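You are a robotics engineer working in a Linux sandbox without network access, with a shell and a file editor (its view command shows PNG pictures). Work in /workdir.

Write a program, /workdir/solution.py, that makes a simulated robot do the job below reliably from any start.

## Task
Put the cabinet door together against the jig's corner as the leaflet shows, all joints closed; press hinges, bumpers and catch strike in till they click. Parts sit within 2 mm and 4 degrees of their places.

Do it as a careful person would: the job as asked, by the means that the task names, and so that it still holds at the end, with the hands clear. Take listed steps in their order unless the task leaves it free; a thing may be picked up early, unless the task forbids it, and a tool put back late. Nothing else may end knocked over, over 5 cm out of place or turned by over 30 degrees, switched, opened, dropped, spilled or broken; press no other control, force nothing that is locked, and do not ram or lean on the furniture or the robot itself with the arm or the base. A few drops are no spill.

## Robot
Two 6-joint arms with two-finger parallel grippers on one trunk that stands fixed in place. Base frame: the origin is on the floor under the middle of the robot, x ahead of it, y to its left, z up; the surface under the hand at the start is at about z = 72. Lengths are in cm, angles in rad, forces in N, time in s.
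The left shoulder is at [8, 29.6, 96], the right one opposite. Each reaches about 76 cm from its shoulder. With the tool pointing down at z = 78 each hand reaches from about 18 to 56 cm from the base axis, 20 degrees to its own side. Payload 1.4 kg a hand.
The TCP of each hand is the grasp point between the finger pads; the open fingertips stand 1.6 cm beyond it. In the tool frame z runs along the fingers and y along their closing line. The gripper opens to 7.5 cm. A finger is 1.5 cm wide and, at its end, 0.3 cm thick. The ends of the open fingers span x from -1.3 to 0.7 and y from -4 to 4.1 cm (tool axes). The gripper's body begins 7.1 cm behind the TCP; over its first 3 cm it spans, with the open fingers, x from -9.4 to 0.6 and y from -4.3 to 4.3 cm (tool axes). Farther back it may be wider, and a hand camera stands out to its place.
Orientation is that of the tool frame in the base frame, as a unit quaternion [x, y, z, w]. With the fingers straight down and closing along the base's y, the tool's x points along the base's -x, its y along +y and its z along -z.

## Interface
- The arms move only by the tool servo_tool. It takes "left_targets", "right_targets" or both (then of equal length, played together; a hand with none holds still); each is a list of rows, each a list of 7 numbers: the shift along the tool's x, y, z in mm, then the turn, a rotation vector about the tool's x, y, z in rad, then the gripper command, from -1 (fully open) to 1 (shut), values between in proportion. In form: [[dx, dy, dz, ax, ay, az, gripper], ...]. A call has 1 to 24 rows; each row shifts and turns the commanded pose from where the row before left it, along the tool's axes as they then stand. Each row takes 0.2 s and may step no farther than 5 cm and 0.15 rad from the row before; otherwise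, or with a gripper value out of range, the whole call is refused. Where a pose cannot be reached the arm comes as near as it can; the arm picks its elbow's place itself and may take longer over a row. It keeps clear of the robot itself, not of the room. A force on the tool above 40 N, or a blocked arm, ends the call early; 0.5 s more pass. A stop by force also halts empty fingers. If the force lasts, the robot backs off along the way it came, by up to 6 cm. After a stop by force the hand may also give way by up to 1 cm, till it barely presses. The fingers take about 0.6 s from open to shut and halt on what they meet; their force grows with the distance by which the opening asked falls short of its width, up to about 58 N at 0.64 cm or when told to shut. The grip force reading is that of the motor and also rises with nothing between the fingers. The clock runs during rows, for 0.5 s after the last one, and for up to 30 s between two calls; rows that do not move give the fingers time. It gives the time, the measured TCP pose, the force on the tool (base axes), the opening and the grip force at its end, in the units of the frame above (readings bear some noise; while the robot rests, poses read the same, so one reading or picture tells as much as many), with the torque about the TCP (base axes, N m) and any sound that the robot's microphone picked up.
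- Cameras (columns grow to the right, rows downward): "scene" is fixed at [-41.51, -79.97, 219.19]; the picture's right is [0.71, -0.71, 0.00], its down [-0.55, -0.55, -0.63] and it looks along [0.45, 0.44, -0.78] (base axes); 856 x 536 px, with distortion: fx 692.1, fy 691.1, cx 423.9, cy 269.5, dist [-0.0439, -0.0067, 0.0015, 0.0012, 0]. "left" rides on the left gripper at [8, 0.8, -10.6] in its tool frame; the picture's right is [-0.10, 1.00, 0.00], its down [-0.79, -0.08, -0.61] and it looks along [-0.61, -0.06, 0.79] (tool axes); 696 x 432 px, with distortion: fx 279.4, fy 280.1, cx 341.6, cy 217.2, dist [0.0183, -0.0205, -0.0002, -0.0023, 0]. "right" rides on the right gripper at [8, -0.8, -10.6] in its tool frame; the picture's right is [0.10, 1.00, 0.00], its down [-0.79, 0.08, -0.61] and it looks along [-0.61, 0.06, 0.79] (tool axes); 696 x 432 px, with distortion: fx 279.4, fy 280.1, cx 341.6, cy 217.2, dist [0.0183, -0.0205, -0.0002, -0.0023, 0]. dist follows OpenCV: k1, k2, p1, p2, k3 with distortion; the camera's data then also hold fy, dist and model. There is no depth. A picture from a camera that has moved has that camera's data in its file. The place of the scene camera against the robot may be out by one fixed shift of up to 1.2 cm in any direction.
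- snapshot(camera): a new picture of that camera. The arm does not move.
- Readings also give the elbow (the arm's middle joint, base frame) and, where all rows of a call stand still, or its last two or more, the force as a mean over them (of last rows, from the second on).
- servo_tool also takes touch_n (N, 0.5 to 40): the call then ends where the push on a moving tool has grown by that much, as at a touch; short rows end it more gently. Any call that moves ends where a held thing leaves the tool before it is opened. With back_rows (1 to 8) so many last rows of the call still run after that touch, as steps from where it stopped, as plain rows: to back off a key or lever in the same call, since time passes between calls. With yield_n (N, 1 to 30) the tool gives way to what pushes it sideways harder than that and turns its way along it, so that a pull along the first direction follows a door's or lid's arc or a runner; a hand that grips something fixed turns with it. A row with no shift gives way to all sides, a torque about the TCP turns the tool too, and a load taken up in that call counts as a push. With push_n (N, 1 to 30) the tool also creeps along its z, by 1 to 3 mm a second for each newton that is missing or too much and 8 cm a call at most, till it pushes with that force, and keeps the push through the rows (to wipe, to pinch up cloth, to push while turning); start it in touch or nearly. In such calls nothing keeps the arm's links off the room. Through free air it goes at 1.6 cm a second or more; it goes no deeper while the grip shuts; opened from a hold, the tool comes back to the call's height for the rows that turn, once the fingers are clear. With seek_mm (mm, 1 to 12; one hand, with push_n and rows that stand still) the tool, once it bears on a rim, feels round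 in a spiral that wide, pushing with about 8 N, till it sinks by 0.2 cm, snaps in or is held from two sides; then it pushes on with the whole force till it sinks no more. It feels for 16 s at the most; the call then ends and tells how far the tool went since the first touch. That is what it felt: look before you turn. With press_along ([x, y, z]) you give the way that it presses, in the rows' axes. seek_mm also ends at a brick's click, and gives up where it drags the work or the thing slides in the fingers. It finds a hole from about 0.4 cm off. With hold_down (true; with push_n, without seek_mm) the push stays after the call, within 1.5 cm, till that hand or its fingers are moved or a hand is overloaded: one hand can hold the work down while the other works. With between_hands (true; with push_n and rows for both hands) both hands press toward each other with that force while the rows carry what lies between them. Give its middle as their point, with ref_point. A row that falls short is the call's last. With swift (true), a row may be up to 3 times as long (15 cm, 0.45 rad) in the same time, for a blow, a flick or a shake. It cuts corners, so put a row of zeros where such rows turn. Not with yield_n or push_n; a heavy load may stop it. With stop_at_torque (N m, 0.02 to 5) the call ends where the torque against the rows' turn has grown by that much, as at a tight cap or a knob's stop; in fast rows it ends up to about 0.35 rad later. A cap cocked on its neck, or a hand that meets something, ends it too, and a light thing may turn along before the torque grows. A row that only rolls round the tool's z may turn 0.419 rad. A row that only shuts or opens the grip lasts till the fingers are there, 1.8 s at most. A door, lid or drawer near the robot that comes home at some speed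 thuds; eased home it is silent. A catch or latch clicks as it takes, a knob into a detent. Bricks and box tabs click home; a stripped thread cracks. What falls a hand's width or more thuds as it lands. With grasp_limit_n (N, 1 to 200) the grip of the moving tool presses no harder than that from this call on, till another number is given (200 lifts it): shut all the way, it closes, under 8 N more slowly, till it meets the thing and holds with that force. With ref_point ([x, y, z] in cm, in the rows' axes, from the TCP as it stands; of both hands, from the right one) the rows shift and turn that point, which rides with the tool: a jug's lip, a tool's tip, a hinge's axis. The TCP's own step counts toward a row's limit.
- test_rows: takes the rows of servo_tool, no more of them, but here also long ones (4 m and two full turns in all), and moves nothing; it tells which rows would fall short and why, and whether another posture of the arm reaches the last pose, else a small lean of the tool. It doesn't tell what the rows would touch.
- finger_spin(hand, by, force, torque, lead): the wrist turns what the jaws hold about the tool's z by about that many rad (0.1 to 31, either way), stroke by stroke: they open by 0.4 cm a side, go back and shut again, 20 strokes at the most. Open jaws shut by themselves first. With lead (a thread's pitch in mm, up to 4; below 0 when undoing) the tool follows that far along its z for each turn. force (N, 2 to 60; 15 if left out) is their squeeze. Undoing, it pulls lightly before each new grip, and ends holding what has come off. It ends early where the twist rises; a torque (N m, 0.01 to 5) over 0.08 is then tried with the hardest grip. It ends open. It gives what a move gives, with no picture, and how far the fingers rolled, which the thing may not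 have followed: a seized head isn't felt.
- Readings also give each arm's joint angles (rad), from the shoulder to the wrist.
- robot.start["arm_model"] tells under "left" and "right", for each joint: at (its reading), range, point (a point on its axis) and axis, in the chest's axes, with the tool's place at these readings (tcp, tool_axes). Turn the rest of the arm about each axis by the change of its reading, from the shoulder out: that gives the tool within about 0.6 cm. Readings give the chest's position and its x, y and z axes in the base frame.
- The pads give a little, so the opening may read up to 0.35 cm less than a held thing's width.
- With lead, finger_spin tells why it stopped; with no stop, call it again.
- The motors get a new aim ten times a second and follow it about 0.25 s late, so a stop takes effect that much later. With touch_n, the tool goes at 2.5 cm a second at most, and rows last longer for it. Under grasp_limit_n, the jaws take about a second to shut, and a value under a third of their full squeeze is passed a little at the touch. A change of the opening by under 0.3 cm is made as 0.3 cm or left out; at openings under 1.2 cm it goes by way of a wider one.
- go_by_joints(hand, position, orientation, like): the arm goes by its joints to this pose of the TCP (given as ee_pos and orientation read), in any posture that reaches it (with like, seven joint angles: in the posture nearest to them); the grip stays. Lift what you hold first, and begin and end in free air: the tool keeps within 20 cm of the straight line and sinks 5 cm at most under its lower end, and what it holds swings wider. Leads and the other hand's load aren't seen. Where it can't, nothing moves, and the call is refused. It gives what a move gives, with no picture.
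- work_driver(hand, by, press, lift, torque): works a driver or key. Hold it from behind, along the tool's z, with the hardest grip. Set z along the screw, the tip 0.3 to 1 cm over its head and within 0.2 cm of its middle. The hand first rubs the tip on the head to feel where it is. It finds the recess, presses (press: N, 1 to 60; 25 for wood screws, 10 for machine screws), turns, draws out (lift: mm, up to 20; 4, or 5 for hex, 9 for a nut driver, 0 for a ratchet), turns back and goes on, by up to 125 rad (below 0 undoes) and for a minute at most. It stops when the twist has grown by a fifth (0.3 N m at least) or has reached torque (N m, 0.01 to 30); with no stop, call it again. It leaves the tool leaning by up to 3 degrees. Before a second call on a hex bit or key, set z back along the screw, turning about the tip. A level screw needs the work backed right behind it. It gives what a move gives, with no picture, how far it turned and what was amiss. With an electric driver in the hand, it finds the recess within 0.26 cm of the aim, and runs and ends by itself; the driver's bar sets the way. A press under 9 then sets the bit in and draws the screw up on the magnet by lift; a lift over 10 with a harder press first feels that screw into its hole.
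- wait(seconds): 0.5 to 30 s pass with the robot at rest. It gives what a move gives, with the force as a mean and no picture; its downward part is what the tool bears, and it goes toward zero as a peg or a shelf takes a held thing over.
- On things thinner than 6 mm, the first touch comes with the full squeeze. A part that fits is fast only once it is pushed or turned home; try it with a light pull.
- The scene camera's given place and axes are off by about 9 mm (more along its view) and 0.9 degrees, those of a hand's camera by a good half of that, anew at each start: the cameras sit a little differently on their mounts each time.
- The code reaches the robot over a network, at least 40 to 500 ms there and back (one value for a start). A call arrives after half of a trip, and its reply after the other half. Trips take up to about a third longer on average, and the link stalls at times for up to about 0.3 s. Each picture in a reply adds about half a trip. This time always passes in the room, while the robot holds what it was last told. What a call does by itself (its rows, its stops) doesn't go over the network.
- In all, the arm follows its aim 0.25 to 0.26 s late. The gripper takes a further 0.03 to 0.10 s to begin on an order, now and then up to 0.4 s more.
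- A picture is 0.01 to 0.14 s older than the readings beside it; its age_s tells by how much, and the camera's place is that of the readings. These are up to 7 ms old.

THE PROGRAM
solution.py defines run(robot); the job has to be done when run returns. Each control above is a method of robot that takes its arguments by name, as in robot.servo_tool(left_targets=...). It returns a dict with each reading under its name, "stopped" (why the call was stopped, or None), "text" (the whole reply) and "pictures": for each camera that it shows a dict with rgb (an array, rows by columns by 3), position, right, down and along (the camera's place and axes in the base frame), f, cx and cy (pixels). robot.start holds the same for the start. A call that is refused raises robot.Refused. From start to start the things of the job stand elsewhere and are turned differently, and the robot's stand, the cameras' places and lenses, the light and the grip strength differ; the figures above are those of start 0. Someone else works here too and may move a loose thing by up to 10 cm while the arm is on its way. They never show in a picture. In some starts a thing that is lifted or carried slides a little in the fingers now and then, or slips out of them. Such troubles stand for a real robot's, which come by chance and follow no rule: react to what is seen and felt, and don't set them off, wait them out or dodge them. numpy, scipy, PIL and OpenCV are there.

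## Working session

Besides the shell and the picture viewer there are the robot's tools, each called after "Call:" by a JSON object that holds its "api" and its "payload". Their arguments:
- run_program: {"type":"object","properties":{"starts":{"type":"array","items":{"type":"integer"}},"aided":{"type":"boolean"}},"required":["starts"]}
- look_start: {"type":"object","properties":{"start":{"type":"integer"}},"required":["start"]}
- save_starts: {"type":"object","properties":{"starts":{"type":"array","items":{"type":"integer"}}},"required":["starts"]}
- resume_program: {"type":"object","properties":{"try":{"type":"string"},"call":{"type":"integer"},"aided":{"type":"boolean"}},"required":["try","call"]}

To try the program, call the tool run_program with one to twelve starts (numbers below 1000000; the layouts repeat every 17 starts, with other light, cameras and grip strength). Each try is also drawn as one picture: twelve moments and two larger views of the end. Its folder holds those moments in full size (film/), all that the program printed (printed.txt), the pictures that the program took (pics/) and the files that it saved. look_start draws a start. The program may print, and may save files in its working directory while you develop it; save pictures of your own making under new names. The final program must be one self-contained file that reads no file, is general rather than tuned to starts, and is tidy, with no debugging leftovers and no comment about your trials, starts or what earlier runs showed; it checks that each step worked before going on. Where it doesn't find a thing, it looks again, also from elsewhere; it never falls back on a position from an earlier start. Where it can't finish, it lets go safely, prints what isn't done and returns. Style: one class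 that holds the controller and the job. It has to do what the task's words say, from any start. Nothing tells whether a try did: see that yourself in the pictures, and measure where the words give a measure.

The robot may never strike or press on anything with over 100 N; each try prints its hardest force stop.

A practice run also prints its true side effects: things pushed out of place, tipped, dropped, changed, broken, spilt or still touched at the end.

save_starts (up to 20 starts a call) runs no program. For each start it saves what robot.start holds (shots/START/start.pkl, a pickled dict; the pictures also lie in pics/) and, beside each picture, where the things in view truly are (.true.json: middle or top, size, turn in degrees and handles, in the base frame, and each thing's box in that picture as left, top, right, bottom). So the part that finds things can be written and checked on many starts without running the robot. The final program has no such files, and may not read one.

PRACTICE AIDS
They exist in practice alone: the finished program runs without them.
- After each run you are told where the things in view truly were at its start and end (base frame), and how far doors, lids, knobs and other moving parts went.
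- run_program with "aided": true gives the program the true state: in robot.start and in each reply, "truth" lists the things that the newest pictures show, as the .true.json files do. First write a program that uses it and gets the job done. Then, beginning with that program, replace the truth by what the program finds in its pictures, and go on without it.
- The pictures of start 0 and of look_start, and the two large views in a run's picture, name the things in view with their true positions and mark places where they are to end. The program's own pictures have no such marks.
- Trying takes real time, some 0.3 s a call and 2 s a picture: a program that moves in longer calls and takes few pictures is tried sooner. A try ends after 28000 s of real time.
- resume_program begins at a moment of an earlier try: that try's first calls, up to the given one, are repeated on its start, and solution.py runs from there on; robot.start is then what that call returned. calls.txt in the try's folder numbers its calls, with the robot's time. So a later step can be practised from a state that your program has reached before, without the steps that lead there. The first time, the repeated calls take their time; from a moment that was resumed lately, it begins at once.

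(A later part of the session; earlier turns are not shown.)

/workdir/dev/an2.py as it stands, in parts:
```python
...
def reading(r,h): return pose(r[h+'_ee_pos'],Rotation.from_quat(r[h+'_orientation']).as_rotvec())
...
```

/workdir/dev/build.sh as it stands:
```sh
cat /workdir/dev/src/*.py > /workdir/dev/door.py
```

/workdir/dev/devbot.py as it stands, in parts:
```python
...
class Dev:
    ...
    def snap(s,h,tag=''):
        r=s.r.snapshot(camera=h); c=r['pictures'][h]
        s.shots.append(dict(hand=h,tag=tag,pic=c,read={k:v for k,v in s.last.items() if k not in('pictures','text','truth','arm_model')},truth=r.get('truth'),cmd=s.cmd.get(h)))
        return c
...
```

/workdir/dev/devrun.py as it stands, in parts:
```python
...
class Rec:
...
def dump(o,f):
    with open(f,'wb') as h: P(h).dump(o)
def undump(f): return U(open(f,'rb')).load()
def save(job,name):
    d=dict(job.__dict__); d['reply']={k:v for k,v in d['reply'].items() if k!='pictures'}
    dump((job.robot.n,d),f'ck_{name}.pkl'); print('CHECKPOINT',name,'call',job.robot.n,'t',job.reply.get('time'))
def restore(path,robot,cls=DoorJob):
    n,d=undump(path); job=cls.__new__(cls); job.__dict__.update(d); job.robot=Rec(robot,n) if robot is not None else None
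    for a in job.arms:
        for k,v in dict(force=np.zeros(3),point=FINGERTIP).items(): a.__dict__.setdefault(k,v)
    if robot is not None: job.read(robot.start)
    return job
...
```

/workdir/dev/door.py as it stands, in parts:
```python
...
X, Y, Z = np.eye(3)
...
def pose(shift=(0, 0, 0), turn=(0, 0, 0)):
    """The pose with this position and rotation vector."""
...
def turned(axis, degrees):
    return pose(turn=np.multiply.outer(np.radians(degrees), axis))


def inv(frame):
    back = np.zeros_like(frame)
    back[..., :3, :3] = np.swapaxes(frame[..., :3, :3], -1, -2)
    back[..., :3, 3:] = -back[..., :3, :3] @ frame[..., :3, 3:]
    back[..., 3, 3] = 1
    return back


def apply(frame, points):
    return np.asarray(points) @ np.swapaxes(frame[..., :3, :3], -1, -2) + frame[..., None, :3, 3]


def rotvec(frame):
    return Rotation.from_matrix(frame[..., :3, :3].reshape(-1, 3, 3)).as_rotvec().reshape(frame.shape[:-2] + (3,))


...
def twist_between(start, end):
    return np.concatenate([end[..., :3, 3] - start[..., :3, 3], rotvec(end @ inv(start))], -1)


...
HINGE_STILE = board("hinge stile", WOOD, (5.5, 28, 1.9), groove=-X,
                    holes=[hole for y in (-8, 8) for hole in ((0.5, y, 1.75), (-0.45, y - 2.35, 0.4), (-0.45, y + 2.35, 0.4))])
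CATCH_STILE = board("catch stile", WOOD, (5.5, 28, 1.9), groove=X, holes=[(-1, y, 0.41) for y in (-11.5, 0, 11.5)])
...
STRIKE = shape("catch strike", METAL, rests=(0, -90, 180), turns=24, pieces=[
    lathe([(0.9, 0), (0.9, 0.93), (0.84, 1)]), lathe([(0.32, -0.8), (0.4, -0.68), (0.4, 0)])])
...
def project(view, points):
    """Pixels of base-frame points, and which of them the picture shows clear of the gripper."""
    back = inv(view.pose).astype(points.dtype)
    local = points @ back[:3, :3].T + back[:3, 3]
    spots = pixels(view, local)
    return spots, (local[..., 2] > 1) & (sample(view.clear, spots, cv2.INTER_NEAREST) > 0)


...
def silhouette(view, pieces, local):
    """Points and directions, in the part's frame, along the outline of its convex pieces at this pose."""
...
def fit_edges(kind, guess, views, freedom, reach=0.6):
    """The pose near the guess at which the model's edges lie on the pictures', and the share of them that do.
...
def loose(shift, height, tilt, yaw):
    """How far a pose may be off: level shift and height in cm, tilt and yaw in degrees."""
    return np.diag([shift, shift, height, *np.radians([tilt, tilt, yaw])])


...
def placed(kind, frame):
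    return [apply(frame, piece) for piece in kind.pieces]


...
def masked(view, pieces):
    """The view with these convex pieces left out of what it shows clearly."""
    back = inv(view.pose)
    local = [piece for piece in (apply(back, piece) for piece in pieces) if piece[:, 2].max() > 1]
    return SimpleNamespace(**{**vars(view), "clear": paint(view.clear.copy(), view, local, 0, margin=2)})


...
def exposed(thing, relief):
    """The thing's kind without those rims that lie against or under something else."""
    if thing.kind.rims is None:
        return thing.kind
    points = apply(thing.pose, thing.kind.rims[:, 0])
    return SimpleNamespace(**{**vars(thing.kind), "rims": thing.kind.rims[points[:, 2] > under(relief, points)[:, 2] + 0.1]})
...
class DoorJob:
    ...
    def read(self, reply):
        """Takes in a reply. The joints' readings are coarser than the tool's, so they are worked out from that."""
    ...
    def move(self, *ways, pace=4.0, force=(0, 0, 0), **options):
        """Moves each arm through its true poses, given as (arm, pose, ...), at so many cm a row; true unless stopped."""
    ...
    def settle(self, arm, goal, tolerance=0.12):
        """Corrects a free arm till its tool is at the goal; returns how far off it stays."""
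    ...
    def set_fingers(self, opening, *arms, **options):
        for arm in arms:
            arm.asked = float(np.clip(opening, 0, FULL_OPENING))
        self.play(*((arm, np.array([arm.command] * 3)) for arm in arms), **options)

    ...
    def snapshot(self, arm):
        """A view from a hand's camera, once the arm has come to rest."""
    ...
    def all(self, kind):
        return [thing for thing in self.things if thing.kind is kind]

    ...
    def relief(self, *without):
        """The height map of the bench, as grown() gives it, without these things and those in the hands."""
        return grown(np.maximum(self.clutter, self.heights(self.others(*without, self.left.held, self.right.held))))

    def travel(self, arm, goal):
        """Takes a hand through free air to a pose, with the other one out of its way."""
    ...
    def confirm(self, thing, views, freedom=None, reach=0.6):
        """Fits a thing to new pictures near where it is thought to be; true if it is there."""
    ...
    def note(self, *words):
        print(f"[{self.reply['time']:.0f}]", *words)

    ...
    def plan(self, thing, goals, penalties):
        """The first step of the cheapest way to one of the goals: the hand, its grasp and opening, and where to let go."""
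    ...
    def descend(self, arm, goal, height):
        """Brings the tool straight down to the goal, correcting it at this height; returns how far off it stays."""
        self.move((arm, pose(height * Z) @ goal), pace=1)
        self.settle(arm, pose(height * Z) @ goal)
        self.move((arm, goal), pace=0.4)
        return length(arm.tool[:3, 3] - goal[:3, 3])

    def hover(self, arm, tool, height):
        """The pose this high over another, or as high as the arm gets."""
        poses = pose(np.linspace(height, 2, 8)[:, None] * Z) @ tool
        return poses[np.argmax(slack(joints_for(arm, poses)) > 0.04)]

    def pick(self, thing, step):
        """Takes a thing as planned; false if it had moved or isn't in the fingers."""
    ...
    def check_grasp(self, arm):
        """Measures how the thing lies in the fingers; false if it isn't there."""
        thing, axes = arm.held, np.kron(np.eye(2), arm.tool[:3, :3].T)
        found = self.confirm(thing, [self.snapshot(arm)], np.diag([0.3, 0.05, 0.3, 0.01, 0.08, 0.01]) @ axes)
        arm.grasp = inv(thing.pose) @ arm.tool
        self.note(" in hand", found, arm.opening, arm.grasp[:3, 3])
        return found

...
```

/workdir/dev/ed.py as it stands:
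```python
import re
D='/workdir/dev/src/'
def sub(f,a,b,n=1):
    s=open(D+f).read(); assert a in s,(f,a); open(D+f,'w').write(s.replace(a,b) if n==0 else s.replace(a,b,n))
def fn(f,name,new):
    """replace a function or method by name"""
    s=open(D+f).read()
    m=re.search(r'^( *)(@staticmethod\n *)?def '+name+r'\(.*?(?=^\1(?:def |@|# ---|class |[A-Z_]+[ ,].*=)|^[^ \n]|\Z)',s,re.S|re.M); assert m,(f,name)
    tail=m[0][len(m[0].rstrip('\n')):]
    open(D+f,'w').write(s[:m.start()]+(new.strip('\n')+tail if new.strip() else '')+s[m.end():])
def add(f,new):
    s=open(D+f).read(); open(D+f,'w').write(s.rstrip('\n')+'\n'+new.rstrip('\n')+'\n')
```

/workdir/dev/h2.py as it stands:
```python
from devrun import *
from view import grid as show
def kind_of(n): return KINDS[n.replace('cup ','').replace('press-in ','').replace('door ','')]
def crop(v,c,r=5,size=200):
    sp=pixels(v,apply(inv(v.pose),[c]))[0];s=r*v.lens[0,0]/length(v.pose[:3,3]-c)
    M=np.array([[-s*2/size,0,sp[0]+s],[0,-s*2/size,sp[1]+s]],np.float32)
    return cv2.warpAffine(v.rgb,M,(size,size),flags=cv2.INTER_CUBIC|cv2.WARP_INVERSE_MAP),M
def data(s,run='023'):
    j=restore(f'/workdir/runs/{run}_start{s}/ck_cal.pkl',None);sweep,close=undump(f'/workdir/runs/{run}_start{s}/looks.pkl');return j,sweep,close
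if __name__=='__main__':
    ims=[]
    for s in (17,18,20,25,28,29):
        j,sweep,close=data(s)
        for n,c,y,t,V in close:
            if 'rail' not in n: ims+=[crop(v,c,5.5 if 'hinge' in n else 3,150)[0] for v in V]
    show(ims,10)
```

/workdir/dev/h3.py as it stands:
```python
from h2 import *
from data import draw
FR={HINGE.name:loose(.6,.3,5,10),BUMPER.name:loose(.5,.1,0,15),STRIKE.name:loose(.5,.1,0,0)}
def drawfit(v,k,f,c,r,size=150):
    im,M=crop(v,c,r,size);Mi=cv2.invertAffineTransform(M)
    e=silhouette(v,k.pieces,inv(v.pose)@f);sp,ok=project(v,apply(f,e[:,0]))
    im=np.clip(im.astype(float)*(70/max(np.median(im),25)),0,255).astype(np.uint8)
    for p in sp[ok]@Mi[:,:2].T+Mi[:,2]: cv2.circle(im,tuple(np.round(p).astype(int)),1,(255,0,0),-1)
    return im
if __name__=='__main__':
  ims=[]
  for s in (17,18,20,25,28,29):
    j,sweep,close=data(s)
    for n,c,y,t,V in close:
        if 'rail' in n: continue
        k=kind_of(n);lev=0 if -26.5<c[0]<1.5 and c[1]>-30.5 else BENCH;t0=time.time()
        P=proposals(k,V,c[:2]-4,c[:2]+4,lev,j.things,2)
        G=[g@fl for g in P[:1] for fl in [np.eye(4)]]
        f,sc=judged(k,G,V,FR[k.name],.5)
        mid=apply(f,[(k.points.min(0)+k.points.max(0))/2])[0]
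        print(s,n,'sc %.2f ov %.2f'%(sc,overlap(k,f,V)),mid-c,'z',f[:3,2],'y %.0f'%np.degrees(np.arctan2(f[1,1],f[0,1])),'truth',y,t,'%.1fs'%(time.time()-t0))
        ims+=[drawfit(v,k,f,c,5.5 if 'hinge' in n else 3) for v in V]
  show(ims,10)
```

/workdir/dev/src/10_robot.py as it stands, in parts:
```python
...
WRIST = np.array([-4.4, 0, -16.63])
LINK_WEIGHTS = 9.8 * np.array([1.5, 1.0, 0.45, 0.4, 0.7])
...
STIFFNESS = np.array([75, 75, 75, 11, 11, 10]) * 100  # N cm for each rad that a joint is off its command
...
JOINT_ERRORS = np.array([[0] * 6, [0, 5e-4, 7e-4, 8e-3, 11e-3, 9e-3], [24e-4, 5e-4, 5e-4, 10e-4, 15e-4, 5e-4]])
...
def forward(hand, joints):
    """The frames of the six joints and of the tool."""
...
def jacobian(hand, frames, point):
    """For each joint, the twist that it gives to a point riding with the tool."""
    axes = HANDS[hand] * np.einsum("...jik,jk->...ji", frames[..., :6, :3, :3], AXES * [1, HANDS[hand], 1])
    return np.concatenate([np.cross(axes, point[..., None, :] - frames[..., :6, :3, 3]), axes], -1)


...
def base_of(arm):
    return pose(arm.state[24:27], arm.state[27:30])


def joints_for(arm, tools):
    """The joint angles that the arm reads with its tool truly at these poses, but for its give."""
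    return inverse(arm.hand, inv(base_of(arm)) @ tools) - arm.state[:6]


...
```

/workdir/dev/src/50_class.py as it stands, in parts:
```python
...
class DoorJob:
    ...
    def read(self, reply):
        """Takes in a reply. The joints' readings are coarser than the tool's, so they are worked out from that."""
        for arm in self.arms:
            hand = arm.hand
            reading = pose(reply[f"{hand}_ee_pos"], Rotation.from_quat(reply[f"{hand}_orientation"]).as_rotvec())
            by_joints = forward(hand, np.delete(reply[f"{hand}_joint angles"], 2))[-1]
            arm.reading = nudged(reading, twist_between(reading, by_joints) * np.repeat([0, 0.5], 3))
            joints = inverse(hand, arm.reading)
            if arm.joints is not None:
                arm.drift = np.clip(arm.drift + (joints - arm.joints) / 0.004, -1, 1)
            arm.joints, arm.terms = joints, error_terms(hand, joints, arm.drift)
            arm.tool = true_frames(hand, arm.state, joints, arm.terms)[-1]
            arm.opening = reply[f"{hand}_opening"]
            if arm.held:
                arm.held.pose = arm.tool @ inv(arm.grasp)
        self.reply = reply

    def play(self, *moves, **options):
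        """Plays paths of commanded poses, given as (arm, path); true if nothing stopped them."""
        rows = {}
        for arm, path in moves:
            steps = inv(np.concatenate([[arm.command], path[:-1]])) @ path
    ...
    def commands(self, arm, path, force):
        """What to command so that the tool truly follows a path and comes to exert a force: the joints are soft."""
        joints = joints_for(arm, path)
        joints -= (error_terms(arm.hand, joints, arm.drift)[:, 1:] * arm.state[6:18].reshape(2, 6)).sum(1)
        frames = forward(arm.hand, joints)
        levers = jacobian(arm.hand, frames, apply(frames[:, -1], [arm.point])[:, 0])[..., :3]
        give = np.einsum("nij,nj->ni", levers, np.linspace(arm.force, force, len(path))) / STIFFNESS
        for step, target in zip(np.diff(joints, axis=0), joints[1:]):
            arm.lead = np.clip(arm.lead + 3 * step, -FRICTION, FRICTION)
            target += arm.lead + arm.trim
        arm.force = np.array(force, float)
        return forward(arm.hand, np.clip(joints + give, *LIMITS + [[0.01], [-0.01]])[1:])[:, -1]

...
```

```bash
cd /workdir/dev; cat >> devrun.py <<'E'
def door7(robot):
    j=restore('/workdir/runs/022_start7/ck_d.pkl',robot);k=restore('/workdir/runs/025_start7/ck_cal.pkl',None)
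    j.wall=k.wall;j.clutter=k.clutter;j.things+=[t for t in k.things if t.kind.rims is None]
    j.all(CATCH_STILE)[0].pose=pose([-20.25,-14,.95]);j.all(HINGE_STILE)[0].pose=pose([-2.75,-14,.95])
    return j
def ck(j,name): j.read(j.robot.wait(seconds=.5)); save(j,name)
def keep(j):
    """keeps all views"""
    V=[];snap=j.snapshot
    def s(arm):
        v=snap(arm);V.append((v,[(t.kind,t.pose.copy()) for t in j.things]));dump(V[-1],f'view{len(V):03d}.pkl');return v
    type(j).snapshot=lambda self,arm:s(arm)
E
cat > /workdir/solution.py <<'E'
import sys; sys.path.insert(0,'/workdir/dev')
from devrun import *
def run(robot):
    j=door7(Rec(robot)._r); keep(j)
    t=j.all(STRIKE)[0]; goal=pose([[-21.25,-14,2.3]])
    for _ in range(3):
        s=j.plan(t,goal,np.zeros(1))
        if j.pick(t,s): break
    arm=s.arm
    j.travel(arm,j.hover(arm,s.release@arm.grasp,3))
    j.check_grasp(arm)
    st=j.all(CATCH_STILE)[0]
    j.confirm(st,[j.snapshot(arm)])
    j.step=s
    ck(j,'h')
    seat=st.pose@pose([-1,0,.95])
    tool=pose(seat[:3,3]+[0,0,.8]-s.release[:3,3])@s.release@arm.grasp
    j.descend(arm,pose(.4*Z)@tool,.6); j.settle(arm,pose(.4*Z)@tool,.05)
    print('over',twist_between(tool,arm.tool)); j.snapshot(arm)
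    for d in (0,-.3,-.6):
        j.move((arm,pose(d*Z)@tool),pace=.15); print(d,twist_between(tool,arm.tool),j.reply[f'{arm.hand}_ft_force'],[l for l in j.reply['text'].split('\n') if 'ound' in l or 'lick' in l])
    j.snapshot(arm)
    for f in (4,8,12,16,20,25):
        j.move((arm,pose(-.6*Z)@tool),force=-f*Z); print('F',f,twist_between(tool,arm.tool),j.reply[f'{arm.hand}_ft_force'],[l for l in j.reply['text'].split('\n') if 'ound' in l or 'lick' in l])
    j.snapshot(arm)
    j.move((arm,arm.tool)); j.set_fingers(2.8,arm); arm.held=None
    j.move((arm,j.hover(arm,arm.tool,5)),pace=1); j.snapshot(arm)
E
```

```text
(no output)
```

Call:
{"api": "resume_program", "payload": {"try": "022_start7", "call": 437}}

```text
start 7: the program ran to its end; ended at 738 s after 52 calls; force stops 0; side effects: none; picture: runs/026_start7/film.png
truly, at the start (base frame, cm): hinge stile middle [40.6, 30.8, 72.9], turned -1.0 degrees; catch stile middle [37.5, 21.2, 72.9], turned -179.0 degrees; door rail middle [30.2, 39.6, 72.9], turned -101.0 degrees; door rail middle [54.0, 41.6, 72.9], turned -90.0 degrees; door plank middle [34.0, -21.6, 73.2], turned 4.0 degrees; door plank middle [35.8, -28.9, 73.2], turned 4.0 degrees; door plank middle [33.3, -36.6, 73.2], turned -4.0 degrees; cup hinge middle [52.1, -35.3, 73.1], turned 18.0 degrees; cup hinge middle [59.2, -45.1, 73.1], turned 178.0 degrees; press-in bumper middle [38.7, -44.2, 72.7], turned -24.0 degrees; catch strike middle [51.4, -28.1, 72.9], turned -115.0 degrees; press-in bumper middle [65.3, -31.5, 72.7], turned -179.0 degrees; leg socket middle [32.5, -58.5, 74.0], turned -97.0 degrees; leg socket middle [41.5, -58.5, 74.0], turned -82.0 degrees; leg socket middle [32.5, -67.5, 74.0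], turned -85.0 degrees; leg socket middle [41.5, -67.5, 74.0], turned -93.0 degrees
truly, at the end (base frame, cm): hinge stile middle [49.0, 0.0, 73.5], turned -90.0 degrees; catch stile middle [31.5, -0.1, 73.5], turned -90.0 degrees; door rail middle [40.2, 11.5, 73.5], turned -90.0 degrees; door rail middle [40.2, -11.3, 73.5], turned 90.0 degrees; door plank middle [44.8, 0.1, 73.5], turned 90.0 degrees; door plank middle [40.4, 0.1, 73.5], turned 90.0 degrees; door plank middle [35.9, 0.1, 73.5], turned -90.0 degrees; cup hinge middle [52.1, -35.3, 73.1], turned 18.0 degrees; cup hinge middle [59.2, -45.1, 73.1], turned 178.0 degrees; catch strike middle [29.9, -0.5, 75.4], turned 143.0 degrees; door leaflet middle [63.4, 2.5, 85.3], turned -90.0 degrees
[668] plan catch strike r 3.6 = 1.2+0.4+2.0+0.0 GOAL [-21.2 -14.    2.3] 1.0 z [ 0.09 -0.37 -0.92] [-0.38  0.   -0.92] cam 0.4 0.4 w 1.8 1.1
[676] confirm catch strike 1.15 [ 0.17  0.04  0.    0.    0.   -0.07] [ -0.07 -41.91   0.31]
[681]  down [-0.2  -0.05 -0.06  0.    0.01 -0.  ]
[682]  settled [ 0.09 -0.    0.01 -0.   -0.    0.  ]
[683]  closed 1.62 50.7 [ 0.09 -0.02  0.01 -0.   -0.    0.  ]
[687] confirm catch strike 1.06 [-0.02  0.2  -0.31  0.09  0.02 -0.  ] [ -0.01 -41.71   3.9 ]
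[687]  in hand True 1.62 [-0.01 -0.07  1.96]
[693] confirm catch strike 1.08 [ 0.07 -0.03 -0.2   0.   -0.07  0.  ] [-20.99 -14.01   5.04]
[693]  in hand True 1.62 [ 0.06 -0.04  2.16]
[694] confirm catch stile 0.69 [ 0.2  -0.02  0.    0.    0.    0.  ] [-20.05 -14.02   0.95]
CHECKPOINT h call 455 t 695.9
over [ 0.1   0.02  0.41  0.   -0.    0.  ]
0 [ 0.    0.04  0.25  0.   -0.    0.  ] [0.1, -0.7, 0.2] []
-0.3 [ 0.02  0.04  0.18  0.   -0.    0.  ] [-0.2, -0.6, -0.2] []
-0.6 [-0.06 -0.1  -0.25 -0.01  0.01  0.  ] [-1.5, -1.2, -0.4] []
F 4 [-0.14 -0.14 -0.36 -0.01  0.01 -0.  ] [2.0, 1.0, 3.3] []
F 8 [-0.06 -0.16 -0.46 -0.01  0.01  0.  ] [-0.6, -0.1, 6.2] []
F 12 [ 0.01 -0.14 -0.57 -0.01 -0.    0.  ] [1.1, 1.3, 10.6] []
F 16 [-0.02 -0.12 -0.62 -0.01 -0.    0.01] [2.4, 1.8, 14.5] []
F 20 [ 0.06 -0.13 -0.67 -0.01  0.    0.01] [0.0, -0.2, 18.8] []
F 25 [ 0.06 -0.14 -0.73 -0.01 -0.    0.  ] [2.7, 2.9, 22.1] []
```

```bash
cd /workdir/dev; cat > v1.py <<'E'
from h3 import *
import glob
def views(run): return [undump(f) for f in sorted(glob.glob(f'/workdir/runs/{run}/view*.pkl'))]
def bright(im): return np.clip(255*(im/255.*(90/max(np.median(im),20)))**.8,0,255).astype(np.uint8)
def over(v,ts,kinds=None):
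    im=bright(v.rgb).copy()
    for k,f in ts:
        if kinds and k.name not in kinds: continue
        e=silhouette(v,k.pieces,inv(v.pose)@f) if k.rims is None else k.rims
        sp,ok=project(v,apply(f,e[:,0]))
        for p in sp[ok]: im[int(round(p[1])),int(round(p[0]))]=(255,0,0)
    return im
if __name__=='__main__':
    V=views(sys.argv[1]);idx=[int(a) for a in sys.argv[2:]] or range(len(V))
    show([over(*V[i])[100:380,200:520] for i in idx],4,1.25,labels=list(idx))
E
python3 v1.py 026_start7; grep -i -n "click\|sound" /workdir/runs/026_start7/*.txt | tail
```

```text
(no output)
```

View /workdir/v/a.png

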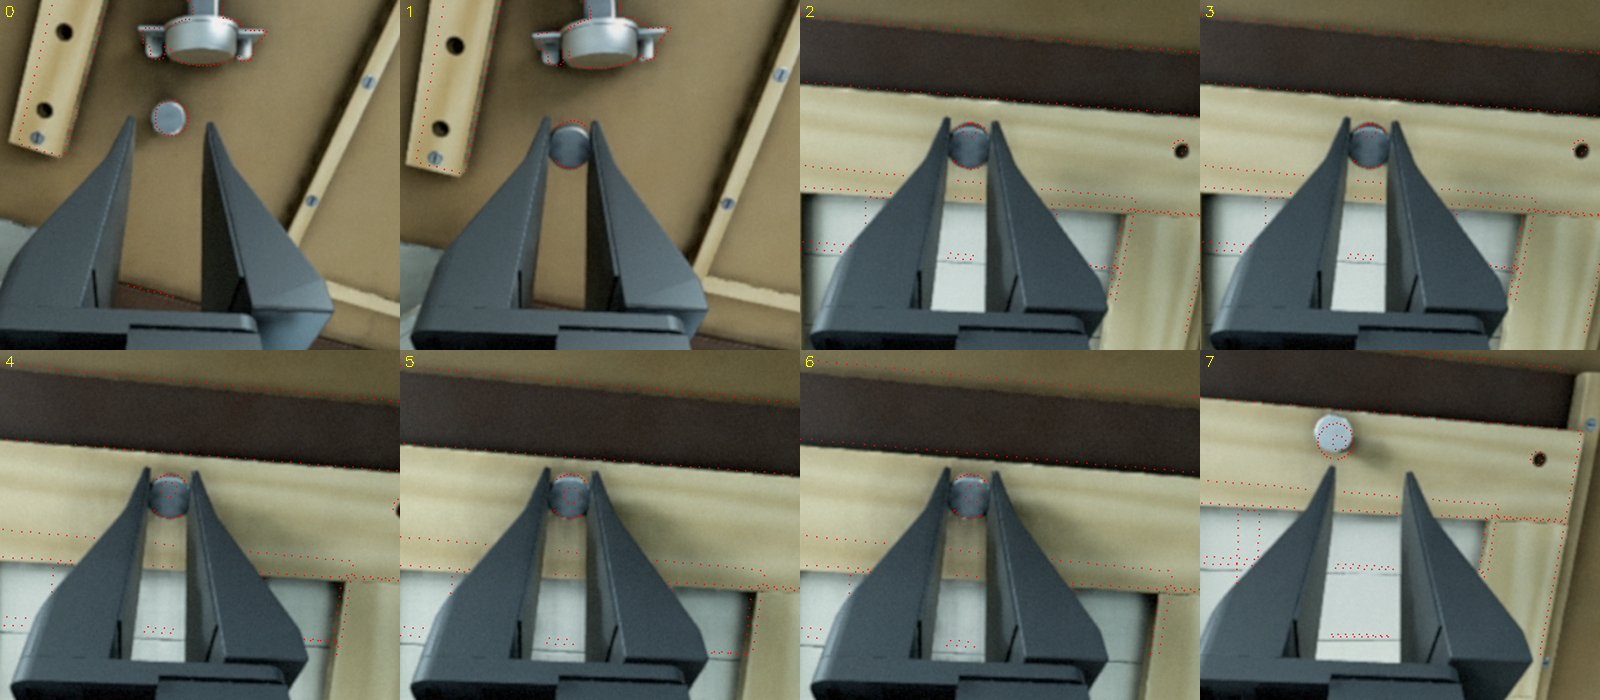

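```bash
cd /workdir/dev; cat > /workdir/solution.py <<'E'
import sys; sys.path.insert(0,'/workdir/dev')
from devrun import *
def run(robot):
    j=restore('/workdir/runs/026_start7/ck_h.pkl',robot); keep(j)
    s=j.step; arm=j.right; st=j.all(CATCH_STILE)[0]
    seat=st.pose@pose([-1,0,.95])
    tool=pose(seat[:3,3]+[0,0,.8]-s.release[:3,3])@s.release@arm.grasp
    j.descend(arm,pose(.4*Z)@tool,.6); j.settle(arm,pose(.4*Z)@tool,.05)
    j.move((arm,pose(-.3*Z)@tool),pace=.15); print(twist_between(tool,arm.tool)); j.snapshot(arm)
    down=(-Z@arm.reading[:3,:3]).tolist()
    t0=j.reply['time']
    j.read(j.robot.servo_tool(right_targets=[[0,0,0,0,0,0,1]]*5,push_n=20,seek_mm=4,press_along=down))
    print(j.reply['time']-t0,j.reply['text'],j.reply['stopped']); print(twist_between(tool,arm.tool)); j.snapshot(arm);print(twist_between(tool,arm.tool),twist_between(arm.command,arm.reading),j.reply['right_ft_force'])
    j.set_fingers(2.8,arm); arm.held=None;print(twist_between(tool,arm.tool),twist_between(arm.command,arm.reading),j.reply['right_ft_force']);j.snapshot(arm)
    j.move((arm,j.hover(arm,arm.tool,5)),pace=1); j.snapshot(arm);print(twist_between(arm.command,arm.reading))
E
```

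```text
(no output)
```

Call:
{"api": "resume_program", "payload": {"try": "026_start7", "call": 455}}

```text
start 7: the program ran to its end; ended at 741 s after 26 calls; force stops 0; side effects: pd catch stile is still touched; picture: runs/027_start7/film.png
truly, at the start (base frame, cm): hinge stile middle [40.6, 30.8, 72.9], turned -1.0 degrees; catch stile middle [37.5, 21.2, 72.9], turned -179.0 degrees; door rail middle [30.2, 39.6, 72.9], turned -101.0 degrees; door rail middle [54.0, 41.6, 72.9], turned -90.0 degrees; door plank middle [34.0, -21.6, 73.2], turned 4.0 degrees; door plank middle [35.8, -28.9, 73.2], turned 4.0 degrees; door plank middle [33.3, -36.6, 73.2], turned -4.0 degrees; cup hinge middle [52.1, -35.3, 73.1], turned 18.0 degrees; cup hinge middle [59.2, -45.1, 73.1], turned 178.0 degrees; press-in bumper middle [38.7, -44.2, 72.7], turned -24.0 degrees; catch strike middle [51.4, -28.1, 72.9], turned -115.0 degrees; press-in bumper middle [65.3, -31.5, 72.7], turned -179.0 degrees; leg socket middle [32.5, -58.5, 74.0], turned -97.0 degrees; leg socket middle [41.5, -58.5, 74.0], turned -82.0 degrees; leg socket middle [32.5, -67.5, 74.0], turned -85.0 degrees; leg socket middle [41.5, -67.5, 74.0], turned -93.0 degrees
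truly, at the end (base frame, cm): hinge stile middle [49.0, 0.0, 73.5], turned -90.0 degrees; catch stile middle [31.5, 0.0, 73.5], turned -90.0 degrees; door rail middle [40.2, 11.5, 73.5], turned -90.0 degrees; door rail middle [40.2, -11.3, 73.5], turned 90.0 degrees; door plank middle [44.8, 0.1, 73.5], turned 90.0 degrees; door plank middle [40.4, 0.1, 73.5], turned 90.0 degrees; door plank middle [35.9, 0.1, 73.5], turned -90.0 degrees; cup hinge middle [52.1, -35.3, 73.1], turned 18.0 degrees; cup hinge middle [59.2, -45.1, 73.1], turned 178.0 degrees; catch strike middle [30.4, 0.0, 74.6], turned 175.0 degrees; door leaflet middle [63.4, 2.5, 85.3], turned -90.0 degrees
[-0.06  0.    0.04  0.    0.    0.  ]
18.399999999999977 time: 733.9
left_ee_pos: [26.27, 50.15, 92.64]
left_orientation: [-0.306, 0.952, 0.007, 0.008]
left_ft_force: [-0.2, 0.0, 1.1]
left_mean force: [-0.13, -0.24, 0.02]
left_moment: [0.01, 0.0, 0.01]
left_opening: 5.44
left_finger_force: 0.1
left_joint angles: [-0.757, 0.218, 0.0, 1.792, 1.11, 1.578, -0.136]
left_elbow: [11.59, 35.29, 121.81]
right_ee_pos: [30.53, -0.38, 77.3]
right_orientation: [-0.002, 0.944, 0.005, -0.33]
right_ft_force: [1.6, 0.1, 9.9]
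right_mean force: [0.83, -1.75, 9.49]
right_moment: [0.02, 0.0, 0.01]
right_opening: 1.62
right_finger_force: 50.7
right_joint angles: [0.656, 1.396, 0.0, 0.686, 1.618, 1.173, 0.538]
right_elbow: [28.19, -12.9, 100.6]
right hand out of reach, approached as far as the arm can: row 5 (row 5: joint 4 at its end (1 is at the shoulder); short by 0.0 cm and 0.0 rad)
right joints allow a turn about the tool's z of: [1.571, -0.175]
the right tool went since the first touch: [-0.04, 0.04, -0.04]
chest position: [-0.02, 0.01, 96.01]
chest axes: [[1.0, 0.0, 0.0001], [0.0, 1.0, 0.0], [-0.0001, 0.0, 1.0]] None
[-0.02  0.15 -0.62  0.01  0.09 -0.05]
[ 0.01  0.18 -0.65  0.01  0.09 -0.05] [ 0.25  0.26 -0.43  0.01  0.07 -0.06] [-1.1, -1.5, 10.7]
[ 0.35  0.24 -1.27  0.01  0.06 -0.05] [ 0.58  0.32 -1.07  0.01  0.05 -0.06] [-1.7, -1.0, 9.1]
[-0.26 -0.72 -3.27 -0.03  0.07 -0.01]
```

```bash
cd /workdir/dev; python3 v1.py 027_start7; tail -30 /workdir/runs/027_start7/calls.txt | cut -c1-220; ls /workdir/runs/027_start7/ /workdir/runs/027_start7/film
```

```text
452 693.3 s snapshot
453 694.5 s wait
454 694.6 s snapshot
455 695.9 s wait
456 697.3 s servo_tool
457 698.4 s servo_tool
458 699.6 s servo_tool
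459 700.8 s servo_tool
460 701.9 s servo_tool
461 703.1 s servo_tool
462 704.3 s servo_tool
463 705.7 s servo_tool
464 706.8 s servo_tool
465 708.0 s servo_tool
466 709.2 s servo_tool
467 710.4 s servo_tool
468 711.5 s servo_tool
469 712.7 s servo_tool
470 714.5 s servo_tool
471 715.5 s wait
472 715.6 s snapshot
473 733.9 s servo_tool
474 734.9 s wait
475 735.0 s snapshot
476 736.4 s servo_tool
477 737.5 s wait
478 737.6 s snapshot
479 740.1 s servo_tool
480 741.1 s wait
481 741.2 s snapshot
/workdir/runs/027_start7/:
calls.txt
film
film.png
pics
printed.txt
solution.py
view001.pkl
view002.pkl
view003.pkl
view004.pkl

/workdir/runs/027_start7/film:
00_667s.png
01_667s.png
02_702s.png
03_702s.png
04_702s.png
05_702s.png
06_740s.png
07_740s.png
08_740s.png
09_740s.png
10_741s.png
11_741s.png
```

View /workdir/v/a.png

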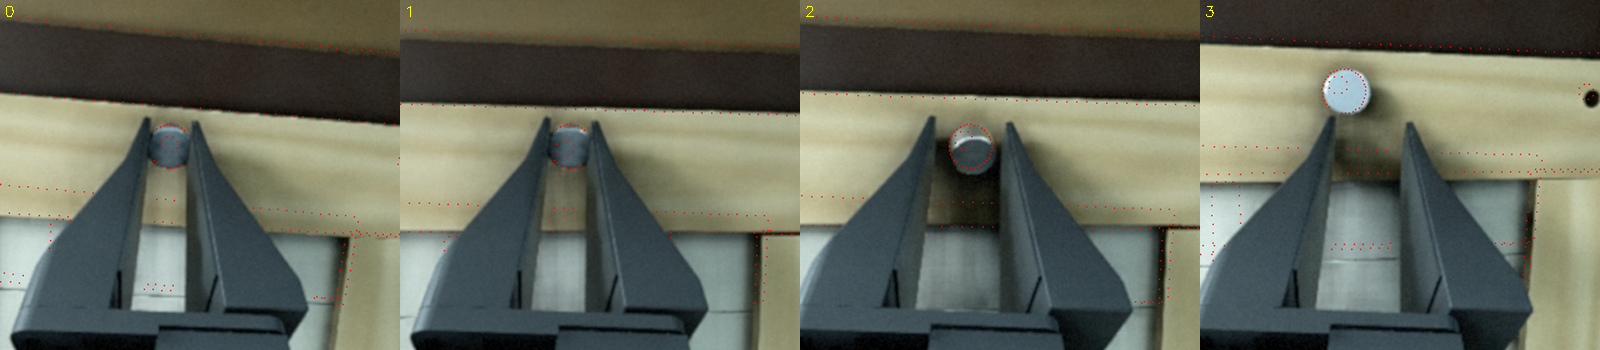

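```bash
cd /workdir/dev; cat > /tmp/e.py <<'E'
import sys; sys.path.insert(0,'/workdir/dev')
from ed import *
fn('10_robot.py','error_terms','''
def bearing(arm, frames, force):
    """The joints' torques, in N cm, with which the arm's working point exerts a force."""
    levers = jacobian(arm.hand, frames, apply(frames[..., -1, :, :], [arm.point])[..., 0, :])[..., :3]
    return np.einsum("...ij,...j->...i", levers, force @ base_of(arm)[:3, :3])


def error_terms(arm, joints, force):
    """What JOINT_ERRORS are multiplied by. The arm's drift is the way that each joint last moved."""
    frames = forward(arm.hand, joints)
    origins = frames[..., :3, 3]
    centres = [(origins[..., i, :] + origins[..., i + 1, :]) / 2 for i in range(1, 5)]
    centres.append(apply(frames[..., 6, :, :], [[WRIST[0], 0, -10]])[..., 0, :])
    torque = -(bearing(arm, frames, force) + sum(weight * jacobian(arm.hand, frames, centre)[..., 2] * (np.arange(6) <= i + 1)
                                                 for i, (weight, centre) in enumerate(zip(LINK_WEIGHTS, centres)))) / 100
    return np.stack([np.ones_like(torque), torque, np.clip(torque / 0.05 - arm.drift, -1, 1)], -2)
''')
sub('50_class.py','error_terms(hand, joints, arm.drift)','error_terms(arm, joints, arm.force)')
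sub('50_class.py','''        joints = joints_for(arm, path)
        joints -= (error_terms(arm.hand, joints, arm.drift)[:, 1:] * arm.state[6:18].reshape(2, 6)).sum(1)
        frames = forward(arm.hand, joints)
        levers = jacobian(arm.hand, frames, apply(frames[:, -1], [arm.point])[:, 0])[..., :3]
        give = np.einsum("nij,nj->ni", levers, np.linspace(arm.force, force, len(path))) / STIFFNESS
''','''        joints, forces = joints_for(arm, path), np.linspace(arm.force, force, len(path))
        joints -= (error_terms(arm, joints, forces)[:, 1:] * arm.state[6:18].reshape(2, 6)).sum(1)
        give = bearing(arm, forward(arm.hand, joints), forces) / STIFFNESS
''')
sub('50_class.py','''        self.reply = reply
''','''        self.reply = reply
        for line in reply.get("text", "").split("\\n"):
            if any(word in line for word in ("sound", "click", "thud", "heard")):
                self.note("HEARD", line, [k for k in reply if "sound" in k])
''')
E
python3 /tmp/e.py; sh build.sh; grep -n "error_terms" src/*; cat > /workdir/solution.py <<'E'
import sys; sys.path.insert(0,'/workdir/dev')
from devrun import *
def run(robot):
    j=restore('/workdir/runs/026_start7/ck_h.pkl',robot); keep(j)
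    s=j.step; arm=j.right; st=j.all(CATCH_STILE)[0]; t=arm.held
    up=pose(t.pose[:3,3])@pose(turn=rotvec(t.pose)*Z); t.pose=up; arm.grasp=inv(up)@arm.tool
    def at(p): return pose(p)@pose(turn=rotvec(up))
    seat=lambda: apply(st.pose,[[-1,0,.95+.8]])[0]
    def peck(p,aim,depths=(-.15,-.8)):
        tool=at(p+aim)@arm.grasp
        j.move((arm,pose(.9*Z)@arm.tool),pose([.3,.5,1.2])@tool@turned(X,1.5),pose(.4*Z)@tool,pose(depths[0]*Z)@tool) if 0 else None
        j.move((arm,pose([0,0,max(p[2]+.7-t.pose[2,3],0)])@arm.tool,pose([.3,.5,1.2])@tool,pose(.5*Z)@tool,pose(depths[0]*Z)@tool),pace=.35)
        a=t.pose[:3,3]-p
        j.move((arm,pose(depths[1]*Z)@tool),pace=.25)
        b=t.pose[:3,3]-p
        print('aim',aim[:2],'touch',a,'deep',b,'tilt',np.degrees(t.pose[:2,2]).round(1),j.reply['right_ft_force'])
        return a,b
    p=seat()+1.7*Y
    a,b=peck(p,np.zeros(3)); v=j.snapshot(arm)
    t.pose=pose((p[2]-t.pose[2,3])*Z)@t.pose
    j.confirm(t,[v],loose(.3,0,0,0),.4); arm.grasp=inv(t.pose)@arm.tool; j.confirm(st,[v],loose(.4,0,0,1),.4)
    aim=-a*[1,1,0]
    for k in range(6):
        a,b=peck(seat(),aim)
        if k<2: j.snapshot(arm)
        aim=aim-.8*a*[1,1,0]
    for off in ([.1,0],[-.1,0],[0,.1],[0,-.1],[.2,0],[-.2,0],[0,.2],[0,-.2],[0,0]):
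        a,b=peck(seat(),aim+np.r_[off,0])
    j.snapshot(arm)
    ck(j,'i')
E
```

```text
src/10_robot.py:98:def error_terms(arm, joints, force):
src/50_class.py:37:            arm.joints, arm.terms = joints, error_terms(arm, joints, arm.force)
src/50_class.py:79:        joints -= (error_terms(arm, joints, forces)[:, 1:] * arm.state[6:18].reshape(2, 6)).sum(1)
```

Call:
{"api": "resume_program", "payload": {"try": "026_start7", "call": 455}}

```text
start 7: the program ran to its end; ended at 790 s after 41 calls; force stops 0; side effects: pd strike is still touched; picture: runs/028_start7/film.png
truly, at the start (base frame, cm): hinge stile middle [40.6, 30.8, 72.9], turned -1.0 degrees; catch stile middle [37.5, 21.2, 72.9], turned -179.0 degrees; door rail middle [30.2, 39.6, 72.9], turned -101.0 degrees; door rail middle [54.0, 41.6, 72.9], turned -90.0 degrees; door plank middle [34.0, -21.6, 73.2], turned 4.0 degrees; door plank middle [35.8, -28.9, 73.2], turned 4.0 degrees; door plank middle [33.3, -36.6, 73.2], turned -4.0 degrees; cup hinge middle [52.1, -35.3, 73.1], turned 18.0 degrees; cup hinge middle [59.2, -45.1, 73.1], turned 178.0 degrees; press-in bumper middle [38.7, -44.2, 72.7], turned -24.0 degrees; catch strike middle [51.4, -28.1, 72.9], turned -115.0 degrees; press-in bumper middle [65.3, -31.5, 72.7], turned -179.0 degrees; leg socket middle [32.5, -58.5, 74.0], turned -97.0 degrees; leg socket middle [41.5, -58.5, 74.0], turned -82.0 degrees; leg socket middle [32.5, -67.5, 74.0], turned -85.0 degrees; leg socket middle [41.5, -67.5, 74.0], turned -93.0 degrees
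truly, at the end (base frame, cm): hinge stile middle [49.0, 0.0, 73.5], turned -90.0 degrees; catch stile middle [31.4, 0.0, 73.5], turned -90.0 degrees; door rail middle [40.2, 11.5, 73.5], turned -90.0 degrees; door rail middle [40.2, -11.3, 73.5], turned 90.0 degrees; door plank middle [44.8, 0.1, 73.5], turned 90.0 degrees; door plank middle [40.4, 0.1, 73.5], turned 90.0 degrees; door plank middle [35.9, 0.1, 73.5], turned -90.0 degrees; cup hinge middle [52.1, -35.3, 73.1], turned 18.0 degrees; cup hinge middle [59.2, -45.1, 73.1], turned 178.0 degrees; catch strike middle [30.5, -0.5, 75.4], turned 144.0 degrees; door leaflet middle [63.4, 2.5, 85.3], turned -90.0 degrees
aim [0. 0.] touch [-0.03 -0.02 -0.19] deep [ 0.02  0.01 -0.35] tilt [0.2 0.3] [-3.7, -2.2, 2.2]
[704] confirm catch strike 1.0 [-0.05  0.02  0.    0.    0.    0.  ] [-21.09 -12.28   2.7 ]
[704] confirm catch stile 0.73 [ 0.15 -0.16  0.    0.    0.   -0.01] [-19.91 -14.17   0.95]
aim [0.03 0.02] touch [-0.02  0.12 -0.  ] deep [-0.03  0.13 -0.02] tilt [ 0.5 -0.1] [0.5, 0.3, 3.7]
aim [ 0.04 -0.08] touch [ 0.19 -0.11 -0.  ] deep [ 0.07 -0.03 -0.01] tilt [0. 0.] [-1.3, -0.6, 2.3]
aim [-0.11  0.02] touch [-0.01 -0.04 -0.01] deep [-0.09  0.05 -0.01] tilt [ 0.1 -0.1] [-2.8, -3.0, 2.7]
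aim [-0.1   0.05] touch [-0.11 -0.04  0.02] deep [-0.17  0.02 -0.  ] tilt [0.4 0.2] [-1.5, -1.2, 3.6]
aim [-0.01  0.08] touch [-0.08  0.06  0.  ] deep [-0.07  0.06 -0.02] tilt [0.4 0.3] [-1.7, -0.3, 3.4]
aim [0.05 0.03] touch [ 0.03  0.02 -0.01] deep [ 0.03  0.03 -0.03] tilt [0.2 0.1] [-0.2, 0.5, 3.5]
aim [0.12 0.01] touch [ 0.22 -0.01 -0.02] deep [ 0.18  0.02 -0.04] tilt [ 0.1 -0.1] [-0.2, -0.5, 3.1]
aim [-0.08  0.01] touch [ 0.06  0.04 -0.02] deep [-0.01  0.12 -0.03] tilt [0.1 0. ] [-0.4, -0.2, 3.1]
aim [0.02 0.11] touch [-0.07  0.03 -0.03] deep [-0.07  0.06 -0.05] tilt [0.4 0.3] [-2.4, -2.0, 2.9]
aim [ 0.02 -0.09] touch [ 0.02 -0.13  0.  ] deep [-0.03 -0.08 -0.01] tilt [0.7 0.1] [-0.9, -0.5, 3.6]
aim [0.22 0.01] touch [ 0.31 -0.06 -0.02] deep [ 0.2   0.02 -0.04] tilt [0.1 0.1] [0.6, 0.6, 3.3]
aim [-0.18  0.01] touch [-0.04 -0.07 -0.01] deep [-0.19  0.04 -0.05] tilt [ 0.1 -0.1] [2.9, 0.5, 3.3]
aim [0.02 0.21] touch [-0.    0.1  -0.04] deep [-0.05  0.18 -0.04] tilt [0.4 0.2] [2.9, 1.7, 2.5]
aim [ 0.02 -0.19] touch [-0.04 -0.26 -0.04] deep [-0.02 -0.21 -0.05] tilt [0.7 0.2] [-1.2, -1.5, 3.1]
aim [0.02 0.01] touch [ 0.17 -0.16 -0.03] deep [ 0.06 -0.07 -0.05] tilt [-0.1  0.3] [-0.7, -1.8, 4.1]
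CHECKPOINT i call 496 t 789.5
```

```bash
cd /workdir/dev; python3 - <<'E'
from v1 import *
V=views('028_start7')
show([over(*V[i])[60:330,60:640] for i in range(len(V))],2,1.35)
E
```

```text
(no output)
```

View /workdir/v/a.png

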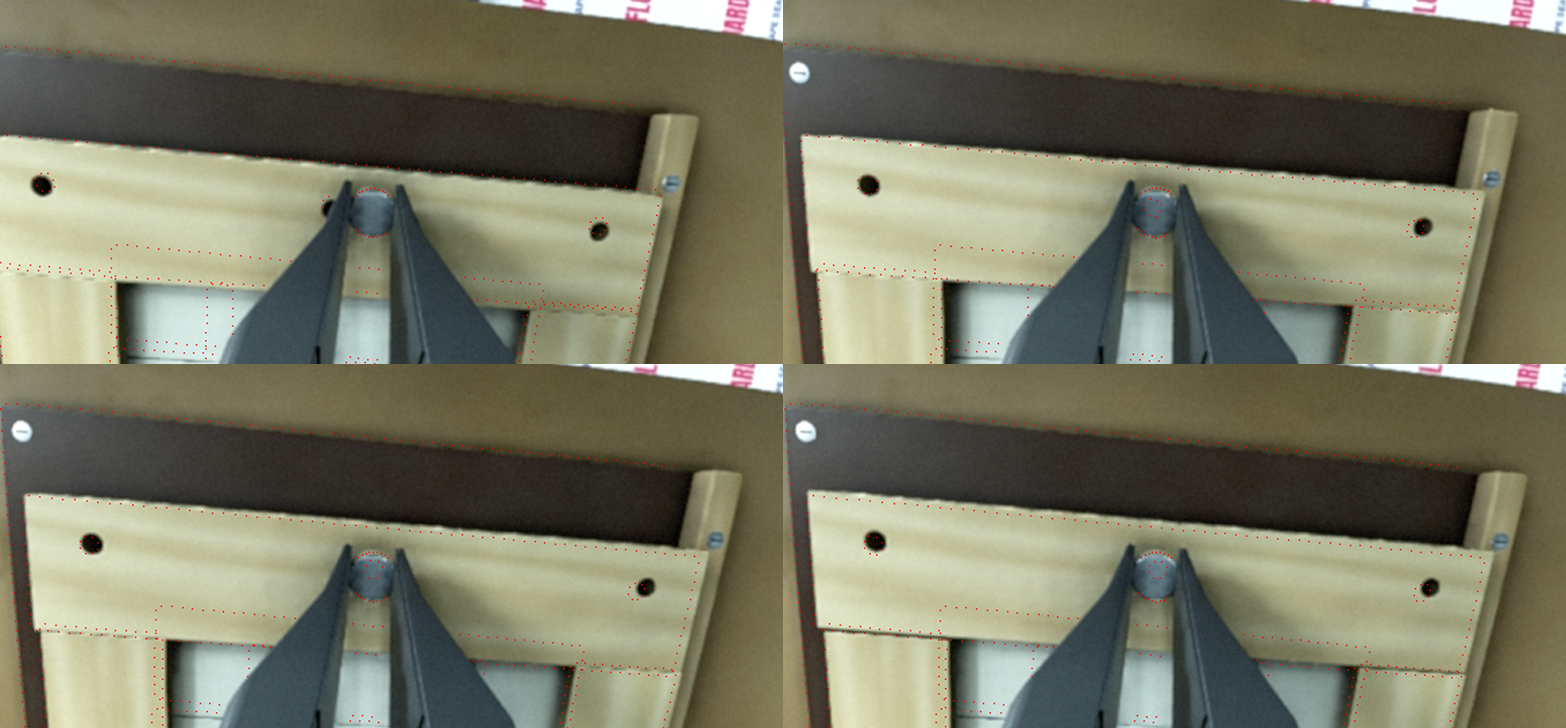

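```bash
cd /workdir/dev; python3 - <<'E'
from v1 import *
j=restore('/workdir/runs/028_start7/ck_i.pkl',None);st=j.all(CATCH_STILE)[0];t=j.right.held
kind=exposed(st,j.relief(st));ims=[]
for run,idx in (('026_start7',[0,1,2,3,4,5,6,7]),('028_start7',[0,1,2,3]),('027_start7',[0,1,2,3])):
  V=views(run)
  for i in idx:
    v,ts=V[i];f0=[f for k,f in ts if k is STRIKE][0]
    if f0[1,3]<-30: continue
    vm=masked(v,placed(STRIKE,f0))
    out=[]
    for fr in (loose(.4,.4,0,1),loose(.4,.4,1,1)):
        f,sc=fit_edges(kind,pose([-20.25,-14,.95]),[vm],fr,.6); out.append((apply(f,[[-1,0,.95]])[0].round(2),np.degrees(rotvec(f)).round(1),round(sc,2)))
    print(run,i,*out,'part',f0[:3,3].round(2))
    if run[:3]=='028': ims.append(over(v,[(CATCH_STILE,f)])[60:330,60:640])
show(ims,2,1.35)
E
```

```text
026_start7 2 (array([-21.06, -13.98,   2.06]), array([ 0.,  0., -0.]), np.float64(0.93)) (array([-21.06, -13.93,   2.06]), array([-0.3,  0.2, -0. ]), np.float64(0.94)) part [-21.06 -13.98   5.25]
026_start7 3 (array([-21.07, -13.98,   2.06]), array([0., 0., 0.]), np.float64(0.91)) (array([-21.07, -13.92,   2.07]), array([-0.3,  0.2, -0. ]), np.float64(0.93)) part [-21.   -14.01   5.04]
026_start7 4 (array([-20.94, -13.95,   2.08]), array([ 0. ,  0. , -0.1]), np.float64(0.91)) (array([-20.94, -13.92,   2.09]), array([-0.2,  0.5, -0.1]), np.float64(0.93)) part [-20.95 -13.98   3.11]
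026_start7 5 (array([-20.92, -13.93,   2.06]), array([ 0.,  0., -0.]), np.float64(0.91)) (array([-20.92, -13.91,   2.07]), array([-0.1,  0.6, -0. ]), np.float64(0.91)) part [-21.14 -14.12   2.45]
026_start7 6 (array([-20.76, -14.  ,   1.65]), array([0. , 0. , 0.1]), np.float64(0.93)) (array([-20.76, -13.94,   1.65]), array([-0.3,  0.1,  0.1]), np.float64(0.94)) part [-21.   -14.18   1.96]
026_start7 7 (array([-20.96, -13.96,   2.08]), array([ 0. ,  0. , -0.1]), np.float64(0.94)) (array([-20.96, -13.94,   2.09]), array([-0.1,  0.6, -0.1]), np.float64(0.95)) part [-21.15 -14.19   2.27]
028_start7 0 (array([-20.92, -14.03,   2.06]), array([ 0. ,  0. , -0.4]), np.float64(0.89)) (array([-20.92, -14.01,   2.06]), array([-0.1,  0.2, -0.4]), np.float64(0.9)) part [-21.04 -12.3    2.36]
028_start7 1 (array([-21.  , -14.  ,   2.04]), array([ 0. ,  0. , -0.1]), np.float64(0.91)) (array([-21.  , -13.95,   2.05]), array([-0.2,  0.3, -0.1]), np.float64(0.92)) part [-20.93 -14.04   2.68]
028_start7 2 (array([-21.09, -13.93,   2.04]), array([ 0.,  0., -0.]), np.float64(0.9)) (array([-21.09, -13.89,   2.05]), array([-0.2,  0.4, -0.1]), np.float64(0.92)) part [-20.83 -14.2    2.69]
028_start7 3 (array([-21.16, -13.98,   2.02]), array([ 0. ,  0. , -0.2]), np.float64(0.91)) (array([-21.16, -13.94,   2.03]), array([-0.2,  0.4, -0.2]), np.float64(0.92)) part [-20.84 -14.24   2.65]
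027_start7 0 (array([-20.97, -13.93,   2.07]), array([ 0.,  0., -0.]), np.float64(0.91)) (array([-20.97, -13.89,   2.08]), array([-0.2,  0.6, -0. ]), np.float64(0.92)) part [-21.12 -14.01   2.75]
027_start7 1 (array([-21.1 , -13.79,   1.81]), array([0. , 0. , 0.1]), np.float64(0.91)) (array([-21.1 , -13.74,   1.81]), array([-0.2,  0. ,  0.1]), np.float64(0.91)) part [-21.22 -13.81   2.06]
027_start7 2 (array([-21.15, -13.83,   1.84]), array([0. , 0. , 0.1]), np.float64(0.88)) (array([-21.15, -13.76,   1.84]), array([-0.3,  0.2,  0.1]), np.float64(0.9)) part [-20.83 -13.74   1.44]
027_start7 3 (array([-20.72, -13.73,   1.94]), array([0., 0., 0.]), np.float64(0.88)) (array([-20.72, -13.72,   1.94]), array([-0.1,  0.2,  0. ]), np.float64(0.89)) part [-20.83 -13.74   1.44]
```

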